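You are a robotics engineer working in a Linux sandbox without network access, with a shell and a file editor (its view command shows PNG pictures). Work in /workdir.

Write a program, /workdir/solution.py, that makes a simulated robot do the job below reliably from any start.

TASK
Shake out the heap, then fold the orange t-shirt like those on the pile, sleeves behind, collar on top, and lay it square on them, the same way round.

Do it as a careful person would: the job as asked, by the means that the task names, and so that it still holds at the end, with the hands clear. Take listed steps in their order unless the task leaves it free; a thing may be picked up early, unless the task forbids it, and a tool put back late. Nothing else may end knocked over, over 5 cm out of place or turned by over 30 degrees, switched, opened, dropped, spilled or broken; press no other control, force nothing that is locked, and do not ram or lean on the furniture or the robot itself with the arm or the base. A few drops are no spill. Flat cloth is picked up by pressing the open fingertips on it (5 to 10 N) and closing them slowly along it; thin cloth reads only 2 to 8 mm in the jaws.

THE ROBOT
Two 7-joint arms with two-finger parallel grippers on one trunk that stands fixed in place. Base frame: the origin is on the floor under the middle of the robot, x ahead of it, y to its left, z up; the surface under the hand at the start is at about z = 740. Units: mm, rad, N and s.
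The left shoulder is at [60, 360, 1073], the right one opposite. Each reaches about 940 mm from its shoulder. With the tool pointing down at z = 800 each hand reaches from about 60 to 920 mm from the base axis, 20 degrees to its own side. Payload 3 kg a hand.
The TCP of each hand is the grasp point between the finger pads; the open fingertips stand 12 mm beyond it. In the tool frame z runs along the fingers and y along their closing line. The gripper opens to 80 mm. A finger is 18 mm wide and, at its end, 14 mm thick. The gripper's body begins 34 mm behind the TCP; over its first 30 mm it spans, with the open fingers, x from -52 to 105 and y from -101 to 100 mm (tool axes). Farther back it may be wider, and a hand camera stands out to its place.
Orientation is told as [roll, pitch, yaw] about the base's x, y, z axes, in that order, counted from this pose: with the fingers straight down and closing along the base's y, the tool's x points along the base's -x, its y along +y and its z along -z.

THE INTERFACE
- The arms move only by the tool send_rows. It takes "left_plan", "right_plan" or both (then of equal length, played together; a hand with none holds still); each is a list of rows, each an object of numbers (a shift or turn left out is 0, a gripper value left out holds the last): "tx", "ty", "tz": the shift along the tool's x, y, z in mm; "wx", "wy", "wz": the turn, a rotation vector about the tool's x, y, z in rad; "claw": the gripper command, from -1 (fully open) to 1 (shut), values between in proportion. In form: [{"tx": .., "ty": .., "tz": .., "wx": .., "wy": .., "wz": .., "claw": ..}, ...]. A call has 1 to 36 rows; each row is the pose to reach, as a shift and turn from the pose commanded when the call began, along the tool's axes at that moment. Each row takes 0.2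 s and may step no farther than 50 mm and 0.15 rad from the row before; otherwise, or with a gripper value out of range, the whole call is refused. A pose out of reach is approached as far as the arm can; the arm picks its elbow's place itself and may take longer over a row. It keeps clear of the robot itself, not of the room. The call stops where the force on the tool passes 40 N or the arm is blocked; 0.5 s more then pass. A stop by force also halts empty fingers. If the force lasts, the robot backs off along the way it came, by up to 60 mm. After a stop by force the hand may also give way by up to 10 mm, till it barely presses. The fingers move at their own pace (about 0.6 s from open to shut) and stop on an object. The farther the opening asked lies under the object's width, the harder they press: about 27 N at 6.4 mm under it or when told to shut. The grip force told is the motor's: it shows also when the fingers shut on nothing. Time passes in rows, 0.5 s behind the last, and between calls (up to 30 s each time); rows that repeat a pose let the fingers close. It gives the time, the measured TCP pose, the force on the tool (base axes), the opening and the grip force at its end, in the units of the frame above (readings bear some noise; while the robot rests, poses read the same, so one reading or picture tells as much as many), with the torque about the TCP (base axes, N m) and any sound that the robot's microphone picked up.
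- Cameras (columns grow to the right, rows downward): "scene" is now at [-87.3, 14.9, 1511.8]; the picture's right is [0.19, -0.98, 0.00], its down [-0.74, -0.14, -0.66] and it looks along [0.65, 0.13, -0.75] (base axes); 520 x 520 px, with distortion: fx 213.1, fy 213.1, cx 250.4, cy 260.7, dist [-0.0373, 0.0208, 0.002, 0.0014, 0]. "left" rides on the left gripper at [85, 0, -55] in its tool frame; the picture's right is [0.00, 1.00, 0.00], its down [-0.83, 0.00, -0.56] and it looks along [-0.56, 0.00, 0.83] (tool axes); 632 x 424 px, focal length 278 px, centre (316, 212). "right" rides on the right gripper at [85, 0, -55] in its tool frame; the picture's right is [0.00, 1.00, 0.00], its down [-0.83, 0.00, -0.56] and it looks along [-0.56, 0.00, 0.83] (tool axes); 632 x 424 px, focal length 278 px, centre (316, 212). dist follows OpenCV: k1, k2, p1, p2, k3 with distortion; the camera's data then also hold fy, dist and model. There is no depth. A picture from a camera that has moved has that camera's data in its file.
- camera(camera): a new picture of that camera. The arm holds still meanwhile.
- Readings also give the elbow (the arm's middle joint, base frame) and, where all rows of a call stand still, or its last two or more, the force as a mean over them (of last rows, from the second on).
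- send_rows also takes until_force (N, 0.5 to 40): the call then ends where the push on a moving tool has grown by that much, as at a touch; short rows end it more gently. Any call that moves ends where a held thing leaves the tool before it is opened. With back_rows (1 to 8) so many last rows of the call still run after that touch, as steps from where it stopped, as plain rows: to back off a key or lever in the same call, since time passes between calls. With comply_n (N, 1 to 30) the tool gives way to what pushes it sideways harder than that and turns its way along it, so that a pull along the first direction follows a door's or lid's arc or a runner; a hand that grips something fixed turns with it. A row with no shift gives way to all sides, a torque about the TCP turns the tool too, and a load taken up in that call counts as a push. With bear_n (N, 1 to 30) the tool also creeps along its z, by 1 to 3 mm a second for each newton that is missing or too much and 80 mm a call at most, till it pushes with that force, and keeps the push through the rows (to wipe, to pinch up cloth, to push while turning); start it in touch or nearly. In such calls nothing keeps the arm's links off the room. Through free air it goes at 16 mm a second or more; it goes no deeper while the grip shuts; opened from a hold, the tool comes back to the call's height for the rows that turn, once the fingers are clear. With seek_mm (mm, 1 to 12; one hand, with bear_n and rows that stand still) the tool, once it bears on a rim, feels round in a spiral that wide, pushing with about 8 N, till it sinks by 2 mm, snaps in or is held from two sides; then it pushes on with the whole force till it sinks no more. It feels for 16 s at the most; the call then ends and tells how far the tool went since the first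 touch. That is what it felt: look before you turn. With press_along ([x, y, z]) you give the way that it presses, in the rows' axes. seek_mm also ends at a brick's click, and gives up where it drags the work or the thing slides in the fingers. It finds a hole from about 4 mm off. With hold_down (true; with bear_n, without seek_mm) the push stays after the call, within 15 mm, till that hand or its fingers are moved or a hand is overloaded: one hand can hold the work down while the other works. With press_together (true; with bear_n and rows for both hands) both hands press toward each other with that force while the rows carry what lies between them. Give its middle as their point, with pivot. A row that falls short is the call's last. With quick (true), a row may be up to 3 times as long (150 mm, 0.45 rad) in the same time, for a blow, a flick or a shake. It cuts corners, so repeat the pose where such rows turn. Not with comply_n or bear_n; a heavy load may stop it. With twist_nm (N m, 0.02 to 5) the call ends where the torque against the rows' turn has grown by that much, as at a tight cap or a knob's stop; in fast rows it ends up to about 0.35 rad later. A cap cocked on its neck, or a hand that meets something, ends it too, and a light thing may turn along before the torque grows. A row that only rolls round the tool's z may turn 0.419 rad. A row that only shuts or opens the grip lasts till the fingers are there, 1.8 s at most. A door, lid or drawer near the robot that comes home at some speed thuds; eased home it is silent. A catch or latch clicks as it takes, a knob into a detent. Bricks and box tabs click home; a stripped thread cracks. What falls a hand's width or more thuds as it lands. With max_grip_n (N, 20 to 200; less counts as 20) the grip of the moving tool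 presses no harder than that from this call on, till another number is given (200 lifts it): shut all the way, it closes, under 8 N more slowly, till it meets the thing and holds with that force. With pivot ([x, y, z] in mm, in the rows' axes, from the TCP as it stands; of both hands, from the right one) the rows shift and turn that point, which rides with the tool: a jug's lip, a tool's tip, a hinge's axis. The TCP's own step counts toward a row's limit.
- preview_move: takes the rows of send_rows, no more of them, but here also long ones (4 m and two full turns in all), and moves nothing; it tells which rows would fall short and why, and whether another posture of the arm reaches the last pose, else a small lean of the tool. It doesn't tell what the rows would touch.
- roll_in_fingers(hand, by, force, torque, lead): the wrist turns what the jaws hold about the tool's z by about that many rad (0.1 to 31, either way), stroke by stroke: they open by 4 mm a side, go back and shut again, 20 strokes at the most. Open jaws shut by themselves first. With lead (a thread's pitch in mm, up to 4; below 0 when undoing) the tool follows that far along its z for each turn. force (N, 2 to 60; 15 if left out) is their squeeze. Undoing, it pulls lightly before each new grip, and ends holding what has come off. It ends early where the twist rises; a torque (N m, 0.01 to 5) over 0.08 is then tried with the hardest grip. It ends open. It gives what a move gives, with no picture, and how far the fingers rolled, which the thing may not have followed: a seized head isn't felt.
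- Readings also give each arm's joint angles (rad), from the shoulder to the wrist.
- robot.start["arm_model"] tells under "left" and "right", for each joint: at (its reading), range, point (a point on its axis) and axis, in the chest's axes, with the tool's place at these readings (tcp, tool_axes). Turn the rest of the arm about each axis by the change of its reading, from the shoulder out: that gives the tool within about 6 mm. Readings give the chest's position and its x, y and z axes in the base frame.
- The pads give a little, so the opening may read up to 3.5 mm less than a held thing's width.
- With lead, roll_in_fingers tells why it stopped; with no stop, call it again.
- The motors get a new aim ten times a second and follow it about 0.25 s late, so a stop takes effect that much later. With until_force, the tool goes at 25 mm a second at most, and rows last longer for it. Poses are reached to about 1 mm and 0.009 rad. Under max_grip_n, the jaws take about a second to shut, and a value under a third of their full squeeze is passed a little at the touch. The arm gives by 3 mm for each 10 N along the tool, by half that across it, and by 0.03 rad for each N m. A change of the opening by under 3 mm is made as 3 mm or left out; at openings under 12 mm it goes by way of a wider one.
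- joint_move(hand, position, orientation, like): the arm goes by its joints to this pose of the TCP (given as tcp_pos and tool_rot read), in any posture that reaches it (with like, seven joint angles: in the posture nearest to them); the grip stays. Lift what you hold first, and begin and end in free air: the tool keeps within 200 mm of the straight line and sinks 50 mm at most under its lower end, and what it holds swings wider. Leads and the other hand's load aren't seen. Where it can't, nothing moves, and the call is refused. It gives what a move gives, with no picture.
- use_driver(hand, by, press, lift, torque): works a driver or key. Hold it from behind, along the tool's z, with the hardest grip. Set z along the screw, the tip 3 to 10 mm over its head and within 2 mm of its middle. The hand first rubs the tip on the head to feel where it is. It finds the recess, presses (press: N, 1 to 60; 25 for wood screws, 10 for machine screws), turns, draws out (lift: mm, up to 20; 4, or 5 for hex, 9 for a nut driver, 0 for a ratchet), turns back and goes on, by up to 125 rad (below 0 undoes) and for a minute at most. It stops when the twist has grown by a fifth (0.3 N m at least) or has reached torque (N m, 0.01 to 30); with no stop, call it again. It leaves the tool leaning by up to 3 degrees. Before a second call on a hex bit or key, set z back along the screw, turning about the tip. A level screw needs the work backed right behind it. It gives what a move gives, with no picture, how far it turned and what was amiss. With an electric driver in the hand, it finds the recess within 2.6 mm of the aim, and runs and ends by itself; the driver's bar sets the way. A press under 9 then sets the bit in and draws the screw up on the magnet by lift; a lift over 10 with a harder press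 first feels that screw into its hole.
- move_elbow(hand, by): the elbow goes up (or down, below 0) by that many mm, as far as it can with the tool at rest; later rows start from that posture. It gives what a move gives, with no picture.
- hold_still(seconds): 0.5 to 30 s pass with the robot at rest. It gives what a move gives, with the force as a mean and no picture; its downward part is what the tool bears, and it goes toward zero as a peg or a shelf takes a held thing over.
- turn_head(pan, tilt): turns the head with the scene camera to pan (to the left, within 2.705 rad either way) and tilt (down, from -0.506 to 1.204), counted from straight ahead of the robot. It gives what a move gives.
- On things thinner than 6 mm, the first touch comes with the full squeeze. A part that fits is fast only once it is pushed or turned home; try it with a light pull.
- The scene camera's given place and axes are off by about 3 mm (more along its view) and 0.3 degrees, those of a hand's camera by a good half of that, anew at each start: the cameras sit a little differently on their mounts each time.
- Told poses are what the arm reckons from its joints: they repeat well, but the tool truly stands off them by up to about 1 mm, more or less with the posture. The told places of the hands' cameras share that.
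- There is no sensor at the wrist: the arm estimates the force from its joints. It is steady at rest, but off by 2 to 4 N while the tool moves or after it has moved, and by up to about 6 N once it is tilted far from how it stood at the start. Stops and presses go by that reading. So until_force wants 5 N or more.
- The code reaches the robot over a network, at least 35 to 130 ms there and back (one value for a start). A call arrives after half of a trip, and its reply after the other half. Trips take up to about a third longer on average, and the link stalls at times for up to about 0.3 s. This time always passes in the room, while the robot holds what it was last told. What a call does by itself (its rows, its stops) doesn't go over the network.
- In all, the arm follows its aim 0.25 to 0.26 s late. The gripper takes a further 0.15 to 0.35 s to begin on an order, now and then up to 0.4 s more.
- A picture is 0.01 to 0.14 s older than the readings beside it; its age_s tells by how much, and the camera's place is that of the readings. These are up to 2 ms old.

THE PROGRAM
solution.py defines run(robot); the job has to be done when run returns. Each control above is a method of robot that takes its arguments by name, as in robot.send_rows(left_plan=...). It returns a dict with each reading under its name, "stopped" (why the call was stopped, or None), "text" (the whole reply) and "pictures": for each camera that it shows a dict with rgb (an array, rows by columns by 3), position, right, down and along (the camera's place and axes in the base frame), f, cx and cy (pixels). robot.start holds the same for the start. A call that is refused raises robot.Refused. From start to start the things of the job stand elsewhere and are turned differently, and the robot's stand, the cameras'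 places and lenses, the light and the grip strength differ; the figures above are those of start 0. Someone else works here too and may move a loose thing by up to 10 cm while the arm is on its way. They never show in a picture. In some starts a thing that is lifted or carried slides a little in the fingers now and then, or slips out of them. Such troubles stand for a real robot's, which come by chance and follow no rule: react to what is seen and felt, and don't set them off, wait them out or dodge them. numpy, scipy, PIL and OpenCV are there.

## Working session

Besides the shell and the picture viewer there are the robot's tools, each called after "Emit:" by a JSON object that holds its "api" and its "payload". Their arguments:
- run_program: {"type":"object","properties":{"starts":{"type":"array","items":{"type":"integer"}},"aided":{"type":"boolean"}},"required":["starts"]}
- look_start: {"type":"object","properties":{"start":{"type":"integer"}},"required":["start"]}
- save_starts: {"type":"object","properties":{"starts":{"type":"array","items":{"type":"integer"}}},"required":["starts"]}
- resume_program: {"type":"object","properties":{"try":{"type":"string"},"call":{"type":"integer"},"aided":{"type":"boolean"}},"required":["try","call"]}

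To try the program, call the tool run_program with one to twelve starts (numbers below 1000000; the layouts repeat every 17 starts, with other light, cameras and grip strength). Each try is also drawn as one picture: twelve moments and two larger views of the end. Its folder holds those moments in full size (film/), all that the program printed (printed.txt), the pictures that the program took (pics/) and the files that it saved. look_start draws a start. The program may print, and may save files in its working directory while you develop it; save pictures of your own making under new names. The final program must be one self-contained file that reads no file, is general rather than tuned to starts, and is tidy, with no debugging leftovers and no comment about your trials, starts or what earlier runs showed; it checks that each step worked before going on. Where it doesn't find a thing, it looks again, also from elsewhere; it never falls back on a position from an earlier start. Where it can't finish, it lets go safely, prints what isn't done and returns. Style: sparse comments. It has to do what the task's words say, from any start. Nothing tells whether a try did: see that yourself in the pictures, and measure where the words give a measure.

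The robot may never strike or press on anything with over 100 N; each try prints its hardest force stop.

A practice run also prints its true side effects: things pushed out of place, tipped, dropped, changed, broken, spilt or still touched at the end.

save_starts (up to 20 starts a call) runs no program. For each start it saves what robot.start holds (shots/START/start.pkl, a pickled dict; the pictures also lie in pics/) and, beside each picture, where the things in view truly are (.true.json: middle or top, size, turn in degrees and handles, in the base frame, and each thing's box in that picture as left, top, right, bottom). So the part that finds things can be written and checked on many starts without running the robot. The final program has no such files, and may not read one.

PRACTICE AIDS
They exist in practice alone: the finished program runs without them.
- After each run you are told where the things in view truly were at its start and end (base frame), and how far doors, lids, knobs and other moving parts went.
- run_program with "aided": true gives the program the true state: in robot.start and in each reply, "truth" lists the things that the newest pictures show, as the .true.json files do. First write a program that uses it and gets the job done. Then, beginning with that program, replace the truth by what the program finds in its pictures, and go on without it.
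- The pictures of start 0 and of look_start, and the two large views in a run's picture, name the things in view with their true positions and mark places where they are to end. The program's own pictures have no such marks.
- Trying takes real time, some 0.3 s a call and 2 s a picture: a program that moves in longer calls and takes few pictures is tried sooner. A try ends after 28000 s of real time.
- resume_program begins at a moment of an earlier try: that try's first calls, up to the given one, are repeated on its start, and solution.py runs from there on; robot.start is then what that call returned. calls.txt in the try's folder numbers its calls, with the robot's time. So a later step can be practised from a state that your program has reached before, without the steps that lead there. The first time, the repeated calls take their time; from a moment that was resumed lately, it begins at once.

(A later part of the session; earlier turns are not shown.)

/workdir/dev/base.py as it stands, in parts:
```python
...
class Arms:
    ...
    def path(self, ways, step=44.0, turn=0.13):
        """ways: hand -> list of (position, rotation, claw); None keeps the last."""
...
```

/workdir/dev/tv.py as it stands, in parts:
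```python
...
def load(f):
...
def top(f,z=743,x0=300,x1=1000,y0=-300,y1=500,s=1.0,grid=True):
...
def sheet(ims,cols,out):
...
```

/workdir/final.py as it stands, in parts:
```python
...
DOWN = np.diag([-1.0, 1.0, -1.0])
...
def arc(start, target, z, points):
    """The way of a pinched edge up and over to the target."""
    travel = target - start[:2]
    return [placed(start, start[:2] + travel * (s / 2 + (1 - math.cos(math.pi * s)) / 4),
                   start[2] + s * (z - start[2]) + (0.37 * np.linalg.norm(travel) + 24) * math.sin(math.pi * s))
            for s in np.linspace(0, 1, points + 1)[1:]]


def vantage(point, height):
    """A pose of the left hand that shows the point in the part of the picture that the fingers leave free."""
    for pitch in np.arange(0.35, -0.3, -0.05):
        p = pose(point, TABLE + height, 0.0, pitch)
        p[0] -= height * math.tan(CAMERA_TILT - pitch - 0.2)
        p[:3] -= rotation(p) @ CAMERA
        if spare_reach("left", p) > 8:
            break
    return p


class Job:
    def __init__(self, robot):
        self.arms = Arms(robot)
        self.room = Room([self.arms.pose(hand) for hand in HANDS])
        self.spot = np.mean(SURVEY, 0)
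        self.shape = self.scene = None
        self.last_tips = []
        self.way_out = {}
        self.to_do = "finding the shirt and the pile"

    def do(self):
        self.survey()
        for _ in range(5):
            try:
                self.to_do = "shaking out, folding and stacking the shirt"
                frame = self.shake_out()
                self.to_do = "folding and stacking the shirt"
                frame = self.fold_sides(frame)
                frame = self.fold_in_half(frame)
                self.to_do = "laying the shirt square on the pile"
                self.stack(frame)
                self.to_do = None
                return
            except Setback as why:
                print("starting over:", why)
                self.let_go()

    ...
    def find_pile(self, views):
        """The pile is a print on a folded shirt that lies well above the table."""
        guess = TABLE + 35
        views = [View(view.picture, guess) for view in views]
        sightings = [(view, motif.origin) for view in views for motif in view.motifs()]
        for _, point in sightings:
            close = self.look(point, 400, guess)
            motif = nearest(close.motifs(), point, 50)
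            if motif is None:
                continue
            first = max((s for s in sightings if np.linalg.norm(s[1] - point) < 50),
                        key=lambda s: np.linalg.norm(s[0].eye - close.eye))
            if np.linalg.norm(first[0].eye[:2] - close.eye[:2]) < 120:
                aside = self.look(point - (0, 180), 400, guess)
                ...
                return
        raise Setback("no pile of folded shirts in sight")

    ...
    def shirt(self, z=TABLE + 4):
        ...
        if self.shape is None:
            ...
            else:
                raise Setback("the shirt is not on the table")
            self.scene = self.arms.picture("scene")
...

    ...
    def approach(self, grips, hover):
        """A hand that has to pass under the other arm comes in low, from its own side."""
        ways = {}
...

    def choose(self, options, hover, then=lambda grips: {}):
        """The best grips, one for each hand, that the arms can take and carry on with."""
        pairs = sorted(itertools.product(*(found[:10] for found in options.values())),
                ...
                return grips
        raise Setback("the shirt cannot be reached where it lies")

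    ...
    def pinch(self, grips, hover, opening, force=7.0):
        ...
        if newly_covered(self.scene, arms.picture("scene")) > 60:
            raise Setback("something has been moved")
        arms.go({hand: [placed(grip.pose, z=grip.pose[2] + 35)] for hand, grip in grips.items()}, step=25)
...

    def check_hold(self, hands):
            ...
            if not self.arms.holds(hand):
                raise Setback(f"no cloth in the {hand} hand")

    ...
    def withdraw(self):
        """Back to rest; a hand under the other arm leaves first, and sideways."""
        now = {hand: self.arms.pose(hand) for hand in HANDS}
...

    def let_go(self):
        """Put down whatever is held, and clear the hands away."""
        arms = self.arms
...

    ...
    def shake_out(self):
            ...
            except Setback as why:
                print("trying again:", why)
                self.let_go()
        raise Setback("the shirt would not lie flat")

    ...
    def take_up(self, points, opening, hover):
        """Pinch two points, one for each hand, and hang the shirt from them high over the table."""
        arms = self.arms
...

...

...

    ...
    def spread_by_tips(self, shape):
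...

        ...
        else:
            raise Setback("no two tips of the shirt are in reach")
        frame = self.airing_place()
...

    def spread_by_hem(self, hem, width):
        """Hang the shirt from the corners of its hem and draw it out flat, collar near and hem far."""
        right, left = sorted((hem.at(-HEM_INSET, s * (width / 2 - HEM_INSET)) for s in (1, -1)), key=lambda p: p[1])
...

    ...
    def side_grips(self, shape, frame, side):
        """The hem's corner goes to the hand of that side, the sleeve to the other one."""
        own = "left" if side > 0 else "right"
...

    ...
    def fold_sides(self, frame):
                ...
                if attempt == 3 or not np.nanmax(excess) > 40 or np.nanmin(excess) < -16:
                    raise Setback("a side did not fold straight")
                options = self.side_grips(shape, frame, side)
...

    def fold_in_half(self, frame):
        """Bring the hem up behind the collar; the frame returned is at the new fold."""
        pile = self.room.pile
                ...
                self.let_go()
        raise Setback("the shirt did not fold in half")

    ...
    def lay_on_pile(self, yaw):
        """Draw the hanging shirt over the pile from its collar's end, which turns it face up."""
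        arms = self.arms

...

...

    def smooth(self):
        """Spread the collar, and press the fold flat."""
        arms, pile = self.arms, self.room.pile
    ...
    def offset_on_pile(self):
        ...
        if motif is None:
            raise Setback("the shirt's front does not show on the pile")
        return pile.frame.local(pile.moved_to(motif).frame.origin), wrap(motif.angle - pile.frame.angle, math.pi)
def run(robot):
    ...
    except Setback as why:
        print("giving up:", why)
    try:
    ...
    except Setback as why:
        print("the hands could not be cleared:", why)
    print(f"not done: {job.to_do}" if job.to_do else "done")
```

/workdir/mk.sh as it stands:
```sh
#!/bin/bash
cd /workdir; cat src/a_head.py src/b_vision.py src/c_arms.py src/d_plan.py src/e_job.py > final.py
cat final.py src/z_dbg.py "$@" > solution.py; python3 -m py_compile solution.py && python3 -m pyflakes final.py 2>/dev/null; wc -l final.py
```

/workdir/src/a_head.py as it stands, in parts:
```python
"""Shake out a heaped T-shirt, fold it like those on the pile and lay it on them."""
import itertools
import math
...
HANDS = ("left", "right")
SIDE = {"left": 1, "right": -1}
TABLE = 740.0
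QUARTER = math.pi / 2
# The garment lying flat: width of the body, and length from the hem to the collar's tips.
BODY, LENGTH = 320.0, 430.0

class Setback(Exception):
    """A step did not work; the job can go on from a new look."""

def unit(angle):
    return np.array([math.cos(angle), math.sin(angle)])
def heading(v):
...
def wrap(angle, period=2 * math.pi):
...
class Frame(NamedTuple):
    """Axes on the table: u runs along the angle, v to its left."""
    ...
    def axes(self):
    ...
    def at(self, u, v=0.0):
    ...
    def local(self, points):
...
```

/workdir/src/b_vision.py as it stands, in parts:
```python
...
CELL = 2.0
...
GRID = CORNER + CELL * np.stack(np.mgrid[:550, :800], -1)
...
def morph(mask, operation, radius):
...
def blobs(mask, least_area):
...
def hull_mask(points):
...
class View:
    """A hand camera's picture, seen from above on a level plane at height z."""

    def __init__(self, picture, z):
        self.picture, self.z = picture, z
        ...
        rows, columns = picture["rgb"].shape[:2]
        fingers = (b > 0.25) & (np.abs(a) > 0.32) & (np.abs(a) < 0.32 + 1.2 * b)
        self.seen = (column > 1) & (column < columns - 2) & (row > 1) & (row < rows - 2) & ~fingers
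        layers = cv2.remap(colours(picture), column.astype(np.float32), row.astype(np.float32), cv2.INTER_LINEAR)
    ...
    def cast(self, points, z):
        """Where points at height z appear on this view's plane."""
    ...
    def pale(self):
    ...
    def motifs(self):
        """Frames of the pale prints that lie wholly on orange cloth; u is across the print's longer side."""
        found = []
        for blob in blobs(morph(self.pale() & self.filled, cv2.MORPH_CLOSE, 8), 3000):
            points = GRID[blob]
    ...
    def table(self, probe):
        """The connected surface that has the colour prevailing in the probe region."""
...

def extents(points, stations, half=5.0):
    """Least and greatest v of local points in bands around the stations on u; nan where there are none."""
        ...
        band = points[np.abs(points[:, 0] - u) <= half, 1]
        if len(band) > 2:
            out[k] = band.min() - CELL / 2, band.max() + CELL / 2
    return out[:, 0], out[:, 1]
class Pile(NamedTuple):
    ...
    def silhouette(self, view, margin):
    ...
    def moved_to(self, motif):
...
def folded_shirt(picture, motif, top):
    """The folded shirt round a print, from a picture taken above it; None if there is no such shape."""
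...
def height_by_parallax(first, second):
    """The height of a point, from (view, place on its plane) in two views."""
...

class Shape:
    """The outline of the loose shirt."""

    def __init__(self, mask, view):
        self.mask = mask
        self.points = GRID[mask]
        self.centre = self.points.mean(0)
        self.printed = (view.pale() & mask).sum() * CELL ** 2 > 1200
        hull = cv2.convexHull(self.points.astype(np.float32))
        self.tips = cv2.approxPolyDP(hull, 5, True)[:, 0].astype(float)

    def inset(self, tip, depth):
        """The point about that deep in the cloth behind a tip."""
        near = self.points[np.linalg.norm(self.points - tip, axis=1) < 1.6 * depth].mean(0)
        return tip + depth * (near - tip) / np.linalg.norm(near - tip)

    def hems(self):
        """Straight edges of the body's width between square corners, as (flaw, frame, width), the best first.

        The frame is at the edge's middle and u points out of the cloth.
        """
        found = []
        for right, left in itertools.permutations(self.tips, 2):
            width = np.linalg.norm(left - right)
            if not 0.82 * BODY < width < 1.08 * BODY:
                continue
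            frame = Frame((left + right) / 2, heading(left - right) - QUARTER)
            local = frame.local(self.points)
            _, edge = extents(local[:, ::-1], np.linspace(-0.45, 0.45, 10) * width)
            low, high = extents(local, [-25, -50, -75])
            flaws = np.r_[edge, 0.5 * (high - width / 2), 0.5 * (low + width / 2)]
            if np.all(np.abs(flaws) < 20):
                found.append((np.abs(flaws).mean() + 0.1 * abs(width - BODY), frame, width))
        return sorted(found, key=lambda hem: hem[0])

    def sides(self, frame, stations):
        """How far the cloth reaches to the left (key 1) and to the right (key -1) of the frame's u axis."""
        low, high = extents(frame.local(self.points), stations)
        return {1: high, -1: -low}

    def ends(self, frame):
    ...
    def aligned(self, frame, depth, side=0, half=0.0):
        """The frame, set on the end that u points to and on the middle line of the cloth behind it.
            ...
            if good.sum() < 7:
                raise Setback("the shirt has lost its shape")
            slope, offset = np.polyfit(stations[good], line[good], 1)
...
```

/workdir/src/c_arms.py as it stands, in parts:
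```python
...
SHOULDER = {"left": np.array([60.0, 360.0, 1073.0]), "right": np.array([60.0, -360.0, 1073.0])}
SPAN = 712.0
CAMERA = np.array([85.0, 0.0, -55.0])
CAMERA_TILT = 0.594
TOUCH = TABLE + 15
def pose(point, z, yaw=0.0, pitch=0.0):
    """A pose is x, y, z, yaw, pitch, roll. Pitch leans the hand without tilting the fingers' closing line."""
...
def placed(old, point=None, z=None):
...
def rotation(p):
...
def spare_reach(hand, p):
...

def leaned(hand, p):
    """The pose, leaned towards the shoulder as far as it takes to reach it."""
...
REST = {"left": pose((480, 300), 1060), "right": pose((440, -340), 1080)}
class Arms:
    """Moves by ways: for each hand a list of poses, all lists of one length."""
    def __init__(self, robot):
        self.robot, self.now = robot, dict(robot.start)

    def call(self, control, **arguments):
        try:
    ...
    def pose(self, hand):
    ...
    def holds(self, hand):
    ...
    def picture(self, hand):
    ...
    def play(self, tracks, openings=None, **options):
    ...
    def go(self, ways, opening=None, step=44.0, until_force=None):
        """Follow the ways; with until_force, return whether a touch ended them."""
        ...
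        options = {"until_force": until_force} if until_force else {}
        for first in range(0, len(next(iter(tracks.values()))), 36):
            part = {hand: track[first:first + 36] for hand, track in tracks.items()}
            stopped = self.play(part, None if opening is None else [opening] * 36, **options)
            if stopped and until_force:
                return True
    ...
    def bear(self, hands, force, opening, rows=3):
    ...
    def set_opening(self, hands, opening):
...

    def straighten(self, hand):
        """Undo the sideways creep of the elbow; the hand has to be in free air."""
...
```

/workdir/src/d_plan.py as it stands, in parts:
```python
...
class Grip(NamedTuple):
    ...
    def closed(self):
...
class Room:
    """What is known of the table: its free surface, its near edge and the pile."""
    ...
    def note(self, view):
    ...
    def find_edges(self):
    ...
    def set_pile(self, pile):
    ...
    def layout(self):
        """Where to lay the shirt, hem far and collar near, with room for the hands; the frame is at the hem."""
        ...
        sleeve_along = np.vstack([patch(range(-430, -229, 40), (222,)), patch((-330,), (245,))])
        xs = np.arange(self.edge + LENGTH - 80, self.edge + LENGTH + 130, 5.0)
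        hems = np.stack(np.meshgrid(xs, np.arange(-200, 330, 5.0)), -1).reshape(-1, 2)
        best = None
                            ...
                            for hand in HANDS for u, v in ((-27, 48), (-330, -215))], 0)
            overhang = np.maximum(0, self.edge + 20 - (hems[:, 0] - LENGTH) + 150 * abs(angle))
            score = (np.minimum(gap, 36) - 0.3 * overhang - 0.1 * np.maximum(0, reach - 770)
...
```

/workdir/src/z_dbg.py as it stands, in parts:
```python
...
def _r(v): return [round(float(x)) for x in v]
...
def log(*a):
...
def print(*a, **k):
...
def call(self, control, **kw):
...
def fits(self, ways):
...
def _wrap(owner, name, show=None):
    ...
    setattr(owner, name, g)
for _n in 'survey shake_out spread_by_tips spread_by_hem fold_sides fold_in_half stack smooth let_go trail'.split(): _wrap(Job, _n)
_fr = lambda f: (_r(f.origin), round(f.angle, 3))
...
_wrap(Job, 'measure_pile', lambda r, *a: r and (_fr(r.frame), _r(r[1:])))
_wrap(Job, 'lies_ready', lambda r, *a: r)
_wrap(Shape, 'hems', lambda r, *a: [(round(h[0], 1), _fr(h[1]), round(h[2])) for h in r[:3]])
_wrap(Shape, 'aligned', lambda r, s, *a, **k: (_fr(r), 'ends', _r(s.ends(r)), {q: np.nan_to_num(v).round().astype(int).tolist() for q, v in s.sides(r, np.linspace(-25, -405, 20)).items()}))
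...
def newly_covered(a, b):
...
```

```bash
cd /workdir; cp -r src src_v1; python3 - <<'E'
p='src/a_head.py'; s=open(p).read()
s=s.replace("BODY, LENGTH = 320.0, 430.0","BODY, LENGTH = 320.0, 422.0")
s=s.replace('''def unit(angle):''','''class OutOfReach(Setback):
    pass


def unit(angle):''')
open(p,'w').write(s)

p='src/b_vision.py'; s=open(p).read()
s=s.replace("def __init__(self, picture, z):","def __init__(self, picture, z, opened=True):")
s=s.replace("""        fingers = (b > 0.25) & (np.abs(a) > 0.32) & (np.abs(a) < 0.32 + 1.2 * b)
""","""        fingers = (b > 0.25) & (np.abs(a) > 0.32) & (np.abs(a) < 0.32 + 1.2 * b) & opened
""")
old=s[s.index("class Shape:"):s.index("    def sides(self, frame, stations):")]
new='''class Shape:
    """The outline of the loose shirt."""

    def __init__(self, mask, view):
        self.mask = mask
        self.points = GRID[mask & ~morph(mask, cv2.MORPH_ERODE, 2)]
        self.centre = GRID[mask].mean(0)
        self.printed = (view.pale() & mask).sum() * CELL ** 2 > 1200
        hull = cv2.convexHull(self.points.astype(np.float32))
        self.tips = cv2.approxPolyDP(hull, 5, True)[:, 0].astype(float)

    def inset(self, tip, depth):
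        """The point about that deep in the cloth behind a tip."""
        cloth = GRID[self.mask]
        near = cloth[np.linalg.norm(cloth - tip, axis=1) < 1.6 * depth].mean(0)
        return tip + depth * (near - tip) / np.linalg.norm(near - tip)

    def edge(self, frame, lanes):
        """How far the cloth reaches along u, in lanes that lie to the left of the frame's u axis by that much."""
        return extents(frame.local(self.points)[:, ::-1], lanes)[1]

    def hems(self):
        """Frames at the straight edges of the body's width between square corners, the best first; u points out."""
        found = []
        for angle in np.radians(np.arange(-180, 180, 2)):
            frame = Frame(self.centre, angle)
            frame = Frame(frame.at(frame.local(self.points)[:, 0].max()), angle)
            reach = self.sides(frame, [-40, -65, -90, -115])
            width, middle = np.mean(reach[1] + reach[-1]), np.mean(reach[1] - reach[-1]) / 2
            if not 0.82 * BODY < width < 1.08 * BODY:
                continue
            edge = self.edge(frame, middle + np.linspace(-0.42, 0.42, 10) * width)
            flaws = np.abs(np.r_[edge - np.median(edge), reach[1] - middle - width / 2, reach[-1] + middle - width / 2])
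            if np.all(flaws < 20):
                found.append((flaws.mean() + 0.1 * abs(width - BODY), Frame(frame.at(np.median(edge), middle), angle)))
        return [frame for _, frame in sorted(found, key=lambda hem: hem[0])]

    def corners(self, frame, inset):
        """The points that far inside the two corners of the edge at the frame."""
        lanes = [s * (reach[0] - inset) for s, reach in self.sides(frame, [-35]).items()]
        return frame.at(self.edge(frame, lanes) - inset, lanes)

'''
s=s.replace(old,new)
s=s.replace("""        if len(band) > 2:
""","""        if len(band):
""")
s=s.replace("def extents(points, stations, half=5.0):","def extents(points, stations, half=4.0):")
open(p,'w').write(s)

p='src/c_arms.py'; s=open(p).read()
s=s.replace("SPAN = 712.0\n","SPAN, LEAST_SPAN = 712.0, 320.0\n")
s=s.replace('''def leaned(hand, p):''','''def distance(hand, point):
    return np.linalg.norm(point[:2] - SHOULDER[hand][:2])


def leaned(hand, p):''')
s=s.replace('''        self.robot, self.now = robot, dict(robot.start)
''','''        self.robot, self.now = robot, dict(robot.start)
        self.wall = math.inf
''')
s=s.replace('''        for first in range(0, len(next(iter(tracks.values()))), 36):
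            part = {hand: track[first:first + 36] for hand, track in tracks.items()}
            stopped = self.play(part, None if opening is None else [opening] * 36, **options)
''','''        while any(tracks.values()):
            rows = 6 if self.mind_elbow() else 36
            part = {hand: track[:rows] for hand, track in tracks.items()}
            tracks = {hand: track[rows:] for hand, track in tracks.items()}
            stopped = self.play(part, None if opening is None else [opening] * rows, **options)
''')
s=s.replace('''    def straighten(self, hand):''','''    def mind_elbow(self):
        """Raise the left elbow if it has swung out towards the wall, and return whether it had."""
        swung = self.now["left_elbow"][1] > self.wall - 160 and abs(self.now["left_joint angles"][2]) > 0.15
        if swung:
            self.call("move_elbow", hand="left", by=200)
        return swung

    def straighten(self, hand):''')
open(p,'w').write(s)

p='src/d_plan.py'; s=open(p).read()
s=s.replace('''        found = []
        for turn, lean in''','''        if point[0] < self.edge + 15 or distance(hand, point) < LEAST_SPAN:
            return []
        found = []
        for turn, lean in''')
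s=s.replace('''        xs = np.arange(self.edge + LENGTH - 80, self.edge + LENGTH + 130, 5.0)
''','''        near = max(self.edge, 310)
        xs = np.arange(near + LENGTH - 70, near + LENGTH + 140, 5.0)
''')
s=s.replace("overhang = np.maximum(0, self.edge + 20 - (hems[:, 0] - LENGTH)","overhang = np.maximum(0, near + 28 - (hems[:, 0] - LENGTH)")
open(p,'w').write(s)
E
cat > src/e_job.py <<'E'


# ---------------------------------------------------------------- the job

SURVEY = ((470, 320), (760, 320), (760, 50), (470, 50))
HEM_INSET = 22.0


def other(hand):
    return HANDS[1 - HANDS.index(hand)]


def by_hand(steps):
    return {hand: [step[hand] for step in steps] for hand in steps[0]}


def shared(points):
    """Two points, given to the hands so that neither has to reach far."""
    return min((dict(zip(HANDS, pair)) for pair in (points, points[::-1])),
               key=lambda share: sum(distance(hand, point) ** 4 for hand, point in share.items()))


def arc(start, target, z, points):
    """The way of a pinched edge up and over to the target."""
    travel = target - start[:2]
    return [placed(start, start[:2] + travel * (s / 2 + (1 - math.cos(math.pi * s)) / 4),
                   start[2] + s * (z - start[2]) + (0.37 * np.linalg.norm(travel) + 24) * math.sin(math.pi * s))
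            for s in np.linspace(0, 1, points + 1)[1:]]


def vantage(point, height):
    """A pose of the left hand that shows the point in the part of the picture that the fingers leave free."""
    for pitch in np.arange(0.35, -0.3, -0.05):
        p = pose(point, TABLE + height, 0.0, pitch)
        p[0] -= height * math.tan(CAMERA_TILT - pitch - 0.2)
        p[:3] -= rotation(p) @ CAMERA
        if spare_reach("left", p) > 8:
            break
    return p


class Job:
    def __init__(self, robot):
        self.arms = Arms(robot)
        self.room = Room([self.arms.pose(hand) for hand in HANDS])
        self.spot = np.mean(SURVEY, 0)
        self.view = self.scene = None
        self.last_held = []
        self.to_do = "finding the shirt and the pile"

    def do(self):
        self.survey()
        for _ in range(4):
            try:
                self.to_do = "shaking out, folding and stacking the shirt"
                frame = self.shake_out()
                self.to_do = "folding and stacking the shirt"
                frame = self.fold_sides(frame)
                frame = self.fold_in_half(frame)
                self.to_do = "laying the shirt square on the pile"
                self.stack(frame)
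                self.to_do = None
                return
            except Setback as why:
                print("starting over:", why)
                self.let_go()

    # -------- looking

    def look(self, point, height, z):
        y = np.clip(point[1], -40, self.arms.wall - 160)
        self.arms.go({"left": [vantage((point[0], y), height)], "right": [REST["right"]]}, opening=80)
        return View(self.arms.picture("left"), z)

    def survey(self):
        views = [self.look(point, 480, TABLE + 4) for point in SURVEY]
        for view in views:
            self.room.note(view)
        self.room.find_edges()
        self.arms.wall = self.room.wall
        self.find_pile(views)

    def find_pile(self, views):
        """The pile is a print on a folded shirt that lies well above the table."""
        guess = TABLE + 35
        views = [View(view.picture, guess) for view in views]
        sightings = [(view, motif.origin) for view in views for motif in view.motifs()]
        for _, point in sightings:
            close = self.look(point, 400, guess)
            motif = nearest(close.motifs(), point, 50)
            if motif is None:
                continue
            first = max((s for s in sightings if np.linalg.norm(s[1] - point) < 50),
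                        key=lambda s: np.linalg.norm(s[0].eye - close.eye))
            if np.linalg.norm(first[0].eye[:2] - close.eye[:2]) < 120:
                aside = self.look(point - (0, 180), 400, guess)
                first = aside, (nearest(aside.motifs(), point, 50) or motif).origin
            height = height_by_parallax(first, (close, motif.origin))
            if TABLE + 20 < height < TABLE + 160 and self.measure_pile(close, motif.origin, height + 6):
                return
        if self.room.pile is None:
            raise Setback("no pile of folded shirts in sight")

    def measure_pile(self, view, near, top):
        motif = nearest(View(view.picture, top - 6).motifs(), near, 30)
        pile = motif and folded_shirt(view.picture, motif, top)
        if pile:
            self.room.set_pile(pile)
        return pile

    def pile_has_moved(self, view):
        pile = self.room.pile
        footprint = hull_mask(view.cast(pile.corners(-12), pile.top - 16)) & view.seen
        return footprint.sum() > 2000 and (~view.pale() & ~view.filled)[footprint].mean() > 0.04

    def outline(self, view):
        found = blobs(morph(view.filled & ~self.room.pile.silhouette(view, 5), cv2.MORPH_OPEN, 6), 7000)
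        return Shape(found[0], view) if found else None

    def shirt(self, z=TABLE + 4):
        """The outline, at that height, of the shirt on the table; it is looked at anew once it has been touched."""
        if self.view is None:
            self.view = next(filter(None, map(self.view_of_shirt, (self.spot, *SURVEY))), None)
            self.scene = self.arms.picture("scene")
        shape = self.view and self.outline(View(self.view.picture, z))
        if shape is None:
            raise Lost("the shirt is not on the table")
        return shape

    def view_of_shirt(self, spot):
        found = None
        for height in (520, 540, 580):
            view = self.look(spot, height, TABLE + 4)
            if self.pile_has_moved(view):
                self.survey()
                view = self.look(spot, height, TABLE + 4)
            self.room.note(view)
            shape = self.outline(view)
            if shape is None:
                break
            found, self.spot = view, (shape.points.min(0) + shape.points.max(0)) / 2
            whole = not (morph(shape.mask, cv2.MORPH_DILATE, 10) & ~view.seen).any()
            if whole and np.linalg.norm(self.spot - spot) < 70:
                break
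            spot = self.spot
        return found

    # -------- pinching and letting go

    def approach(self, poses, hover):
        """A hand that has to pass under the other arm comes in low, from its own side."""
        ways = {}
        for hand, goal in poses.items():
            above = placed(goal, z=hover)
            via = placed(above, z=hover + 120)
            if other(hand) in poses:
                offset = (goal - poses[other(hand)])[:2]
                if offset[0] < -120 and SIDE[hand] * offset[1] < 150:
                    via = placed(above, above[:2] + (0, SIDE[hand] * 230 - offset[1]), hover + 50)
            ways[hand] = [via, above]
        return ways

    def choose(self, options, hover, then=lambda grips: {}):
        """The best grips, one for each hand, that the arms can take and carry on with."""
        pairs = sorted(itertools.product(*(found[:10] for found in options.values())),
                       key=lambda pair: sum(grip.cost for grip in pair))
        for pair in pairs[:60]:
            grips = dict(zip(options, pair))
            poses, later = {hand: grip.pose for hand, grip in grips.items()}, then(grips)
            if self.arms.fits({hand: way + [poses[hand]] + later.get(hand, [])
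                               for hand, way in self.approach(poses, hover).items()}):
                return grips
        raise OutOfReach("the shirt cannot be reached where it lies")

    def rest(self):
        self.arms.go({hand: [REST[hand]] for hand in HANDS}, opening=80)
        for hand in HANDS:
            self.arms.straighten(hand)

    def pinch(self, grips, hover, opening, force=7.0):
        arms = self.arms
        self.view = None
        arms.go(self.approach({hand: grip.pose for hand, grip in grips.items()}, hover), opening)
        if newly_covered(self.scene, arms.picture("scene")) > 60:
            raise Setback("something has been moved")
        arms.go({hand: [placed(grip.pose, z=grip.pose[2] + 35)] for hand, grip in grips.items()}, step=25)
        arms.go({hand: [placed(grip.pose, z=grip.pose[2] + 5)] for hand, grip in grips.items()}, until_force=force + 2)
        arms.bear(grips, force, opening)
        shares = np.linspace(0, 1, 7)[1:]
        arms.play({hand: [placed(arms.pose(hand), arms.pose(hand)[:2] + s * grip.shift) for s in shares]
                   for hand, grip in grips.items()}, opening * (1 - shares), bear_n=force, max_grip_n=60)
        self.check_hold(grips)

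    def check_hold(self, hands):
        for hand in hands:
            if not self.arms.holds(hand):
                raise Setback(f"no cloth in the {hand} hand")

    def carry(self, ways, **options):
        self.arms.go(ways, **options)
        self.check_hold(ways)

    def release(self, hands, opening, sweep=(0.0, 0.0)):
        arms = self.arms
        self.last_held = [arms.pose(hand)[:2] for hand in hands]
        arms.set_opening(hands, opening)
        ends = {hand: placed(arms.pose(hand), arms.pose(hand)[:2] + sweep, arms.pose(hand)[2] + 3) for hand in hands}
        arms.go({hand: [end, placed(end, z=max(end[2] + 60, TABLE + 110))] for hand, end in ends.items()})
        self.withdraw()

    def withdraw(self):
        """Back to rest; a hand under the other arm leaves first, and sideways."""
        now = {hand: self.arms.pose(hand) for hand in HANDS}
        ways = self.approach(now, 0)
        self.arms.go({hand: [placed(now[hand], ways[hand][0][:2], max(now[hand][2], TABLE + 200))]
                      for hand in HANDS}, opening=80)
        self.rest()

    def let_go(self):
        """Put down whatever is held, and clear the hands away."""
        arms = self.arms
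        self.view, self.last_held = None, []
        holding = [hand for hand in HANDS if arms.holds(hand) and arms.pose(hand)[2] > TABLE + 220]
        if holding:
            arms.set_opening([other(holding[0])], 45)
            with contextlib.suppress(Setback):
                return self.trail(holding[0])
        arms.set_opening(HANDS, 45)
        arms.go({hand: [placed(arms.pose(hand), z=max(arms.pose(hand)[2], TABLE + 130))] for hand in HANDS})
        self.withdraw()

    # -------- shaking out

    def airing_places(self):
        """Frames on the free table: to hold the shirt up over, and for the far end of a loose lay."""
        hem = self.room.layout()
        near = max(self.room.edge, 310)
        return (Frame(hem.at(x - hem.origin[0]), hem.angle)
                for x in (np.clip(near + 130, 450, 600), min(hem.origin[0] - 30, near + 350)))

    def shake_out(self):
        by_hem = False
        for _ in range(12):
            was_by_hem, by_hem = by_hem, False
            try:
                shape = self.shirt()
                hems = shape.hems()
                flat = next((frame for frame in hems[:1] if self.lies_flat(shape, frame)), None)
                if flat and not shape.printed and self.can_fold(shape, flat):
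                    return shape.aligned(flat, 230)
                fresh = [frame for frame in hems if not self.held_before(shape.corners(frame, HEM_INSET)).all()]
                try:
                    if flat and shape.printed and abs(flat.angle) < 0.8:
                        self.turn_over(shape, flat)
                    elif fresh and not was_by_hem:
                        self.spread_by_hem(shape, fresh[0])
                        by_hem = True
                    else:
                        self.spread_by_tips(shape)
                except OutOfReach:
                    self.fetch(shape)
            except Lost:
                self.fetch_from_pile()
            except Setback as why:
                print("trying again:", why)
                self.let_go()
        raise Setback("the shirt would not lie flat")

    def held_before(self, points):
        return np.array([any(np.linalg.norm(point - old) < 80 for old in self.last_held) for point in points])

    def on_table(self, frame, stations, margin):
        nearest_x = np.minimum(frame.at(stations, 200)[:, 0], frame.at(stations, -200)[:, 0])
        return stations[nearest_x > self.room.edge + margin]

    def lies_flat(self, shape, hem):
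        """The body has its full width and length, and both sleeves are out."""
        frame = shape.aligned(hem, 230)
        body = shape.sides(frame, np.linspace(-30, -220, 8))
        sleeves = shape.sides(frame, self.on_table(frame, np.linspace(-280, -340, 4), 10))
        collar = shape.ends(frame)[0]
        return (all(np.all(np.abs(body[s] - BODY / 2) < 12) for s in (1, -1))
                and np.all(np.abs(shape.edge(frame, np.linspace(-130, 130, 7))) < 18)
                and all(len(sleeves[s]) and np.median(sleeves[s]) > BODY / 2 + 12 for s in (1, -1))
                and (collar < 22 - LENGTH or frame.at(collar)[0] < self.room.edge + 12))

    def can_fold(self, shape, hem):
        frame = shape.aligned(hem, 230)
        return abs(frame.angle) < 0.45 and all(all(self.side_grips(shape, frame, s).values()) for s in (1, -1))

    def take_up(self, points, opening, hover):
        """Pinch two points, one for each hand, and hang the shirt from them high over the table."""
        arms = self.arms
        line = heading(points["left"] - points["right"])
        line = wrap(line - QUARTER)
        options = {hand: self.room.grips(hand, points[hand], line - SIDE[hand] * QUARTER) for hand in HANDS}
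        grips = self.choose(options, hover)
        air, _ = self.airing_places()
        self.pinch(grips, hover, opening)
        gap = np.linalg.norm(points["left"] - points["right"])
        twist = {hand: np.clip(grips[hand].pose[3] - line + SIDE[hand] * QUARTER, -0.3, 0.3) for hand in HANDS}

        def both(frame, u, z, gap):
            return {hand: pose(frame.at(u, SIDE[hand] * gap / 2), TABLE + z,
                               frame.angle - SIDE[hand] * QUARTER + twist[hand]) for hand in HANDS}

        start = (points["left"] + points["right"]) / 2
        steps = [{hand: placed(arms.pose(hand), z=TABLE + 70) for hand in HANDS}]
        steps += [both(Frame(start + s * (air.origin - start), line + t * (air.angle - line)), 0, z, min(gap, 480))
                  for s, t, z in ((0.3, 0.5, 190), (0.7, 1, 320), (1, 1, 515))]
        self.carry(by_hand(steps))
        return both, air, min(gap, 480)

    def shake(self, both, air, gap, wanted):
        """Draw the hands apart, no farther than the cloth allows, and shake; return their gap."""
        arms = self.arms
        if wanted > gap + 6:
            taut = arms.go(by_hand([both(air, 0, 515, wanted)]), step=3, until_force=5)
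            gap = np.linalg.norm((arms.pose("left") - arms.pose("right"))[:2]) - (16 if taut else 0)
            self.check_hold(HANDS)
        swings = [both(air, 40 * s, 515 + 50 * s, gap) for s in (0, 1, -1, 1, -1, 0, 0)]
        arms.play({hand: [leaned(hand, p) for p in way] for hand, way in by_hand(swings).items()}, quick=True)
        self.check_hold(HANDS)
        return gap

    def spread_by_tips(self, shape):
        """Take two far-apart tips, rather not those that were held last."""
        pairs = [pair for pair in itertools.combinations(shape.tips, 2) if np.linalg.norm(pair[0] - pair[1]) > 190]
        pairs.sort(key=lambda pair: 170 * self.held_before(pair).sum() - np.linalg.norm(pair[0] - pair[1]))
        for pair in pairs[:12]:
            with contextlib.suppress(OutOfReach):
                return self.spread_loosely(shared([shape.inset(tip, 25) for tip in pair]))
        raise OutOfReach("no two tips of the shirt are in reach")

    def turn_over(self, shape, hem):
        """Lay the shirt sideways; when it is next taken by the hem, it comes down on its other face."""
        for side in (1, -1) if hem.origin[1] < 60 else (-1, 1):
            own = HANDS[side < 0]
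            sleeve = hem.at(-320, side * (shape.sides(hem, [-320])[side][0] - 25))
            with contextlib.suppress(OutOfReach):
                return self.spread_loosely({own: shape.corners(hem, 25)[int(side < 0)], other(own): sleeve})
        raise OutOfReach("neither side of the shirt is in reach")

    def spread_loosely(self, points):
        """Hang the cloth from two points and lay it out, its free end away from the robot."""
        both, air, gap = self.take_up(points, 45, TABLE + 150)
        gap = self.shake(both, air, gap, 410)
        _, frame = self.airing_places()
        narrow = min(gap, 380)
        self.arms.go(by_hand([both(frame, 70, 360, gap), both(frame, 70, 290, gap),
                              both(frame, -190, 90, (gap + narrow) / 2), both(frame, -280, 55, narrow)]))
        self.spot = frame.at(-150)
        self.release(HANDS, 40)

    def spread_by_hem(self, shape, hem):
        """Hang the shirt from the corners of its hem and draw it out flat, collar near and hem far."""
        frame = self.room.layout()
        both, air, gap = self.take_up(shared(shape.corners(hem, HEM_INSET)), 35, TABLE + 130)
        gap = self.shake(both, air, gap + 3, BODY - 2 * HEM_INSET)
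        self.carry(by_hand([both(frame, -480, 470, gap)]))
        self.arms.go(by_hand([both(frame, -450, 390, gap), both(frame, -90, 60, gap), both(frame, -18, 25, gap)]))
        self.spot = frame.at(-205)
        self.release(HANDS, 40)

    def fetch(self, shape):
        """With one hand, draw the shirt out onto the free table."""
        tips = sorted(shape.tips, key=lambda tip: -np.linalg.norm(tip - shape.centre))
        for point in [shape.inset(tip, 30) for tip in tips] + [shape.centre]:
            for hand in sorted(HANDS, key=lambda hand: distance(hand, point)):
                with contextlib.suppress(OutOfReach):
                    return self.drag_out(hand, point, TOUCH)
        raise Setback("the shirt is out of reach")

    def fetch_from_pile(self):
        pile = self.room.pile
        self.drag_out("left", pile.frame.at(-40), pile.top + 25)

    def drag_out(self, hand, point, z):
        grips = self.choose({hand: self.room.grips(hand, point, -SIDE[hand] * QUARTER, z=z)}, z + 150)
        self.rest()
        self.pinch(grips, z + 150, 45)
        self.carry({hand: [placed(self.arms.pose(hand), z=z + 250)]})
        self.trail(hand)

    def trail(self, hand):
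        """Lay what hangs from one hand across the free table, the held end on that hand's side."""
        air, _ = self.airing_places()
        self.arms.go({other(hand): [REST[other(hand)]]})
        self.arms.go({hand: [pose(air.at(20, SIDE[hand] * v), TABLE + z, -SIDE[hand] * 1.2)
                             for v, z in ((0, 540), (-140, 540), (-140, 440), (100, 150), (170, 55))]})
        self.spot = air.at(20)
        self.release([hand], 40)
        self.last_held = []

    # -------- folding

    def side_grips(self, shape, frame, side):
        """The hem's corner goes to the hand of that side, the sleeve to the other one."""
        own = HANDS[side < 0]
        sleeve = self.on_table(frame, np.arange(-330.0, -279, 10), 24)
        stations = np.array([-27, sleeve[0] if len(sleeve) else -280])
        edge = shape.sides(frame, stations)[side]
        if np.isnan(edge).any():
            raise Setback("the shirt has lost its shape")
        return {hand: self.room.grips(hand, frame.at(u, side * (v - inset)), frame.angle, pitch, side * frame.axes[1], 32)
                for hand, u, v, inset, pitch in zip((own, other(own)), stations, edge, (8, 15), (-0.15, -0.35))}

    def fold(self, options, crease, z, points):
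        """Carry the pinched edge over the crease, whose u axis points at that edge; a failure is only told."""
        def ways(grips):
            return {hand: arc(grip.closed, crease.at(*(crease.local(grip.closed[:2]) * (-1, 1))), z[hand], points)
                    for hand, grip in grips.items()}

        grips = self.choose(options, TABLE + 110, ways)
        try:
            self.pinch(grips, TABLE + 110, 32)
            for part in (slice(2), slice(2, None)):
                self.carry({hand: way[part] for hand, way in ways(grips).items()})
        except Setback as why:
            print("trying again:", why)
            self.let_go()
            return False
        self.release(grips, 26, -30 * crease.axes[0])
        return True

    def fold_sides(self, frame):
        """Each side is folded to the pile's width, with the opposite edge as the guide."""
        half = self.room.pile.width / 2 - 3
        for side, depth in ((1, 220), (-1, 360)):
            own = HANDS[side < 0]
            guide = np.nanmean(self.shirt().sides(frame, np.linspace(-25, -depth, 12))[-side])
            for attempt in range(4):
                shape = self.shirt()
                frame = shape.aligned(frame, depth, -side, guide)
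                excess = shape.sides(frame, self.on_table(frame, np.linspace(-35, -365, 18), 10))[side] - half
                if np.all(np.abs(excess) < 15):
                    break
                options = self.side_grips(shape, frame, side)
                options = {hand: options[hand] for hand, out in ((own, excess[0]), (other(own), excess[-6:].max()))
                           if out > 30}
                if attempt == 3 or not options or not excess.min() > -15:
                    raise Setback("a side did not fold straight")
                crease = Frame(frame.at(0.0, side * (half + 7)), frame.angle + side * QUARTER)
                self.fold(options, crease, {own: TABLE + 26, other(own): TABLE + 31}, 10)
        return frame

    def fold_in_half(self, frame):
        """Bring the hem up behind the collar; the frame returned is at the new fold."""
        for attempt in range(3):
            shape = self.shirt(TABLE + 20)
            frame = shape.aligned(frame, 310)
            collar = shape.ends(frame)[0]
            if collar > -320:
                break
            length = LENGTH if frame.at(collar)[0] < self.room.edge + 16 else 3 - collar
            lanes = np.maximum(60, [reach[0] - 24 for reach in shape.sides(frame, [-30]).values()]) * (1, -1)
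            depths = np.minimum(shape.edge(frame, lanes), 0) - 18 - 7 * attempt
            options = {hand: self.room.grips(hand, point, frame.angle - SIDE[hand] * QUARTER, -0.3, frame.axes[0], 32,
                                             twist=0.8) for hand, point in zip(HANDS, frame.at(depths, lanes))}
            crease = Frame(frame.at(self.room.pile.length + 2 - length), frame.angle)
            if self.fold(options, crease, dict.fromkeys(HANDS, TABLE + 38), 16):
                self.spot = crease.at(-self.room.pile.length / 2)
                return crease
        raise Setback("the shirt did not fold in half")

    # -------- stacking

    def stack(self, frame):
        pile = self.room.pile
        if not self.measure_pile(self.look(pile.frame.origin, 400, pile.top), pile.frame.at(pile.motif), pile.top):
            self.survey()
        self.lay_on_pile(self.lift_folded(frame))
        self.smooth()
        print("offset", self.offset_on_pile())

    def lift_folded(self, frame):
        """Hang the folded shirt from the middle of its fold; return how the hand is turned against it."""
        pile = self.room.pile
        for attempt in range(3):
            shape = self.shirt(TABLE + 14)
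            frame = shape.aligned(frame, 150)
            collar = shape.ends(frame)[0]
            reach = shape.sides(frame, self.on_table(frame, np.linspace(-20, -170, 8), 10))
            square = all(np.all(np.abs(reach[s] - pile.width / 2) < 16) for s in (1, -1))
            if not square or not (abs(collar + pile.length) < 22 or frame.at(collar)[0] < self.room.edge + 12):
                raise Setback("the folded shirt is not of the pile's size")
            options = self.room.grips("left", frame.at(-18 - 5 * attempt), frame.angle - QUARTER, 0.0, frame.axes[0], 40,
                                      TOUCH + 4, 0.3)
            grips = self.choose({"left": options}, TABLE + 130)
            yaw = grips["left"].pose[3]
            try:
                self.pinch(grips, TABLE + 130, 40, 11)
                self.carry({"left": [pose(frame.at(-48), TABLE + 80, yaw)]})
            except Setback as why:
                print("trying again:", why)
                self.let_go()
                continue
            self.carry({"left": [pose(frame.at(-95), TABLE + 160, yaw), pose(frame.at(-125), TABLE + 290, yaw)]})
            return yaw - frame.angle
        raise Setback("the folded shirt could not be picked up")

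    def lay_on_pile(self, yaw):
        """Draw the hanging shirt over the pile from its collar's end, which turns it face up."""
        arms = self.arms

        def over(u, z):
            pile = self.room.pile
            return pose(pile.frame.at(u), pile.top + z, pile.frame.angle + yaw)

        self.carry({"left": [over(125, 248)]})
        pile = self.room.pile
        motif = nearest(View(arms.picture("left"), pile.top - 6, False).motifs(), pile.frame.at(pile.motif), 130)
        if motif and np.linalg.norm(motif.origin - pile.frame.at(pile.motif)) > 10:
            self.room.set_pile(pile.moved_to(motif))
            self.carry({"left": [over(125, 248)]})
        self.carry({"left": [over(118, 208), over(58, 153), over(-22, 78), over(-76, 26)]}, step=30)
        arms.set_opening(["left"], 36)
        arms.go({"left": [over(-76, 110)]})

    def smooth(self):
        """Spread the collar, and press the fold flat."""
        arms, pile = self.arms, self.room.pile

        def over(u, v, z):
            return pose(pile.frame.at(u, v), pile.top + z, pile.frame.angle)

        arms.go({"left": [over(55, 0, 100), over(55, 0, 24)]}, opening=20)
        arms.play({"left": [arms.pose("left")] * 3}, [40, 60, 80])
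        way = [over(55, 0, 80)]
        for v in (-35, 35):
            arms.go({"left": way + [over(14 - pile.length / 2, v, 80), over(14 - pile.length / 2, v, 28)]})
            arms.bear(["left"], 15, 80, 7)
            way = [over(14 - pile.length / 2, v, 80)]
        arms.go({"left": way + [over(-80, 0, 200)]})

    def offset_on_pile(self):
        pile = self.room.pile
        view = self.look(pile.frame.origin, 400, pile.top + 20)
        motif = nearest(view.motifs(), pile.frame.at(pile.motif), 120)
        if motif is None:
            raise Setback("the shirt's front does not show on the pile")
        return pile.frame.local(pile.moved_to(motif).frame.origin), wrap(motif.angle - pile.frame.angle, math.pi)


def run(robot):
    job = Job(robot)
    try:
        job.do()
    except Setback as why:
        print("giving up:", why)
    try:
        job.let_go() if job.to_do else job.rest()
    except Setback as why:
        print("the hands could not be cleared:", why)
    print(f"not done: {job.to_do}" if job.to_do else "done")
E
python3 - <<'E'
p='/workdir/src/a_head.py'; s=open(p).read()
s=s.replace("import itertools","import contextlib\nimport itertools")
s=s.replace('''class OutOfReach(Setback):
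    pass
''','''class OutOfReach(Setback):
    """No grip was found for a step; nothing has been moved."""


class Lost(Setback):
    """The shirt is not to be seen beside the pile."""
''')
open(p,'w').write(s)
p='/workdir/src/z_dbg.py'; s=open(p).read()
s=s.replace("spread_by_tips spread_by_hem fold_sides","spread_by_tips spread_by_hem turn_over fetch fetch_from_pile lift_folded lay_on_pile fold_sides")
s=s.replace("_wrap(Job, 'lies_ready', lambda r, *a: r)","_wrap(Job, 'lies_flat', lambda r, *a: r)\n_wrap(Job, 'can_fold', lambda r, *a: r)")
s=s.replace("[(round(h[0], 1), _fr(h[1]), round(h[2])) for h in r[:3]]","(len(r), [_fr(h) for h in r[:3]])")
s+='''
_nearest = nearest
def nearest(frames, point, limit):
    r = _nearest(frames, point, limit); log('== motif', r and (_r(r.origin - point), round(r.angle, 3)), len(frames)); return r
_smooth = Job.smooth
def smooth(self):
    log('== before smoothing', self.offset_on_pile()); _smooth(self)
Job.smooth = smooth
'''
open(p,'w').write(s)
E
./mk.sh; cat dev/t4.py | head -60
```

```text
1113 final.py
import sys,glob,time; sys.path.insert(0,'dev')
from t2 import *
exec(open('src/c_arms.py').read()+open('src/d_plan.py').read())
ims=[]
for k in range(17):
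    d=glob.glob(f'runs/02[34]_start{17+k}')[0]+'/pics/'; x,y,h=PILE[k]
    room=Room([[618,311,0],[611,-130,0]])
    vs=[View(load(d+f+'.png'),743) for f in ('002_left','005_left','009_left','011_left')]
    import pickle
    st=pickle.load(open(f'shots/{k}/start.pkl','rb'))
    for c in HANDS: room.note(View({a:(np.array(b) if isinstance(b,list) else b) for a,b in st['pictures'][c].items()},743))
    for f in ('005_left','006_right'): room.note(View(load(d+f+'.png'),743))
    for v in vs[2:]: room.note(v)
    room.find_edge()
    room.free|=(GRID[...,0]>780)&(GRID[...,0]<room.edge+680)&(GRID[...,1]>[0,50,-50,-50,0,200,0,-50,0,0,-50,0,0,-50,50,0,-50][k]-200)&(GRID[...,1]<330)
    room.set_pile(Pile(Frame(np.array([x,y],float),math.radians(h)),188,229,782,-36))
    t0=time.time(); f=room.layout(); t1=time.time()-t0
    out=[]
    for s,far,near in ((1,'left','right'),(-1,'right','left')):
        for hand,u,v,pi in ((far,-27,152,-0.15),(near,-330,192,-0.35)):
            g=room.grips(hand,f.at(u,s*v),f.angle,pi)
            out.append('%s:%.2f/%.2f c%.0f'%(hand[0],g[0].pose[3]-f.angle,g[0].pose[4],room.clearance(g[0].pose)) if g else 'NONE')
    print(k,'edge',room.edge,'hem',f.origin,f.angle,'t%.1f'%t1,out)
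    im=np.clip(np.where(vs[3].seen[...,None],vs[3].rgb,vs[2].rgb*vs[2].seen[...,None])*1.2,0,255).astype(np.uint8)
    im[room.from_things<=0]//=2; im[...,0][room.from_things<=0]+=80
    pts=f.at(*np.array([(0,161),(-260,161),(-260,205),(-350,205),(-430,55),(-430,-55),(-350,-205),(-260,-205),(-260,-161),(0,-161)],float).T)
    cv2.polylines(im,[np.rint((pts-CORNER)/CELL).astype(np.int32)[:,::-1].copy()],True,(255,255,0),2)
    ims.append(cv2.resize(np.ascontiguousarray(im[:450,50:700][::-1,::-1]),None,fx=0.5,fy=0.5,interpolation=cv2.INTER_AREA))
sheet(ims,5,'v/s.png')
```

```bash
cd /workdir; cat > dev/off.py <<'E'
import sys, glob, json, time; sys.path.insert(0,'/workdir/dev')
from tv import load, sheet, top
exec(open('/workdir/final.py').read())
class Mock:
    class Refused(Exception): pass
    def __init__(s):
        s.p={'left':pose((618,311),1067),'right':pose((611,-130),1027)}; s.w={h:80.0 for h in HANDS}; s.start=s.state(); s.n=0
    def state(s):
        d={'stopped':None,'text':'','clock':0}
        for h in HANDS:
            d[h+'_tcp_pos']=list(s.p[h][:3]); d[h+'_tool_rot']=list(s.p[h][:2:-1]); d[h+'_width']=s.w[h]; d[h+'_joint angles']=[0,0,0.2,2,0,1,0]; d[h+'_elbow']=[0,350,0]
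        return d
    def send_rows(s,**k):
        s.n+=1
        for h in HANDS:
            rows=k.get(h+'_plan')
            if not rows: continue
            assert 1<=len(rows)<=36; json.dumps(rows)
            A=np.array([[0]*6]+[[r[q] for q in ('tx','ty','tz','wx','wy','wz')] for r in rows]); f=3 if k.get('quick') else 1
            R=Rotation.from_rotvec(A[:,3:])
            assert np.linalg.norm(np.diff(A[:,:3],axis=0),axis=1).max()<=50*f and (R[:-1].inv()*R[1:]).magnitude().max()<=0.15*f
            ax=rotation(s.p[h]); e=Rotation.from_matrix(ax@R[-1].as_matrix()@DOWN).as_euler('xyz')
            s.p[h]=np.r_[s.p[h][:3]+ax@A[-1,:3],e[::-1]]
            if spare_reach(h,s.p[h])<-3: print('   beyond reach',h,s.p[h].round(2))
            if 'claw' in rows[-1]: assert -1<=rows[-1]['claw']<=1; s.w[h]=max(4,40*(1-rows[-1]['claw']))
        return s.state()
    def joint_move(s,**k): json.dumps(k); return s.state()
    def preview_move(s,**k): return s.state()
    def camera(s,camera): return {**s.state(),'pictures':{camera:s.pics[camera]}}
def job_for(run,first=0):
    fs=sorted(glob.glob(f'/workdir/runs/{run}/pics/*_left.png'))[1+first:]
    m=Mock(); job=Job(m); it=iter(fs)
    job.look=lambda p,h,z: View(load(next(it)),z)
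    job.survey(); m.pics={'scene':load(sorted(glob.glob(f'/workdir/runs/{run}/pics/*_scene.png'))[0])}
    return job,m,list(it)
E
cat > dev/o1.py <<'E'
from off import *
ims=[]
for run,n in (('027_start34',99),('027_start37',7),('030_start37',15),('027_start35',5)):
    job,m,fs=job_for(run)
    for f in fs[:n]:
        v=View(load(f),744); sh=job.outline(v)
        if sh is None: continue
        t=time.time(); hs=sh.hems(); t=time.time()-t
        im=top(f,744,280,900,-330,330,0.42,False); P=lambda p:(int((330-p[1])*.42),int((900-p[0])*.42))
        if hs:
            for c in sh.corners(hs[0],22): cv2.circle(im,P(c),4,(0,255,0),-1)
            try: cv2.putText(im,f"flat {job.lies_flat(sh,hs[0])} {job.can_fold(sh,hs[0])} pr {sh.printed}",(3,28),0,0.4,(255,255,0))
            except Setback as e: cv2.putText(im,str(e),(3,28),0,0.4,(255,0,0))
            for h in hs[1:]: cv2.circle(im,P(h.origin),2,(255,255,255),-1)
        ims.append(im)
print(t); sheet(ims,7,'/workdir/v/a.png')
E
cd dev; python3 o1.py
```

```text
0.015249490737915039
```

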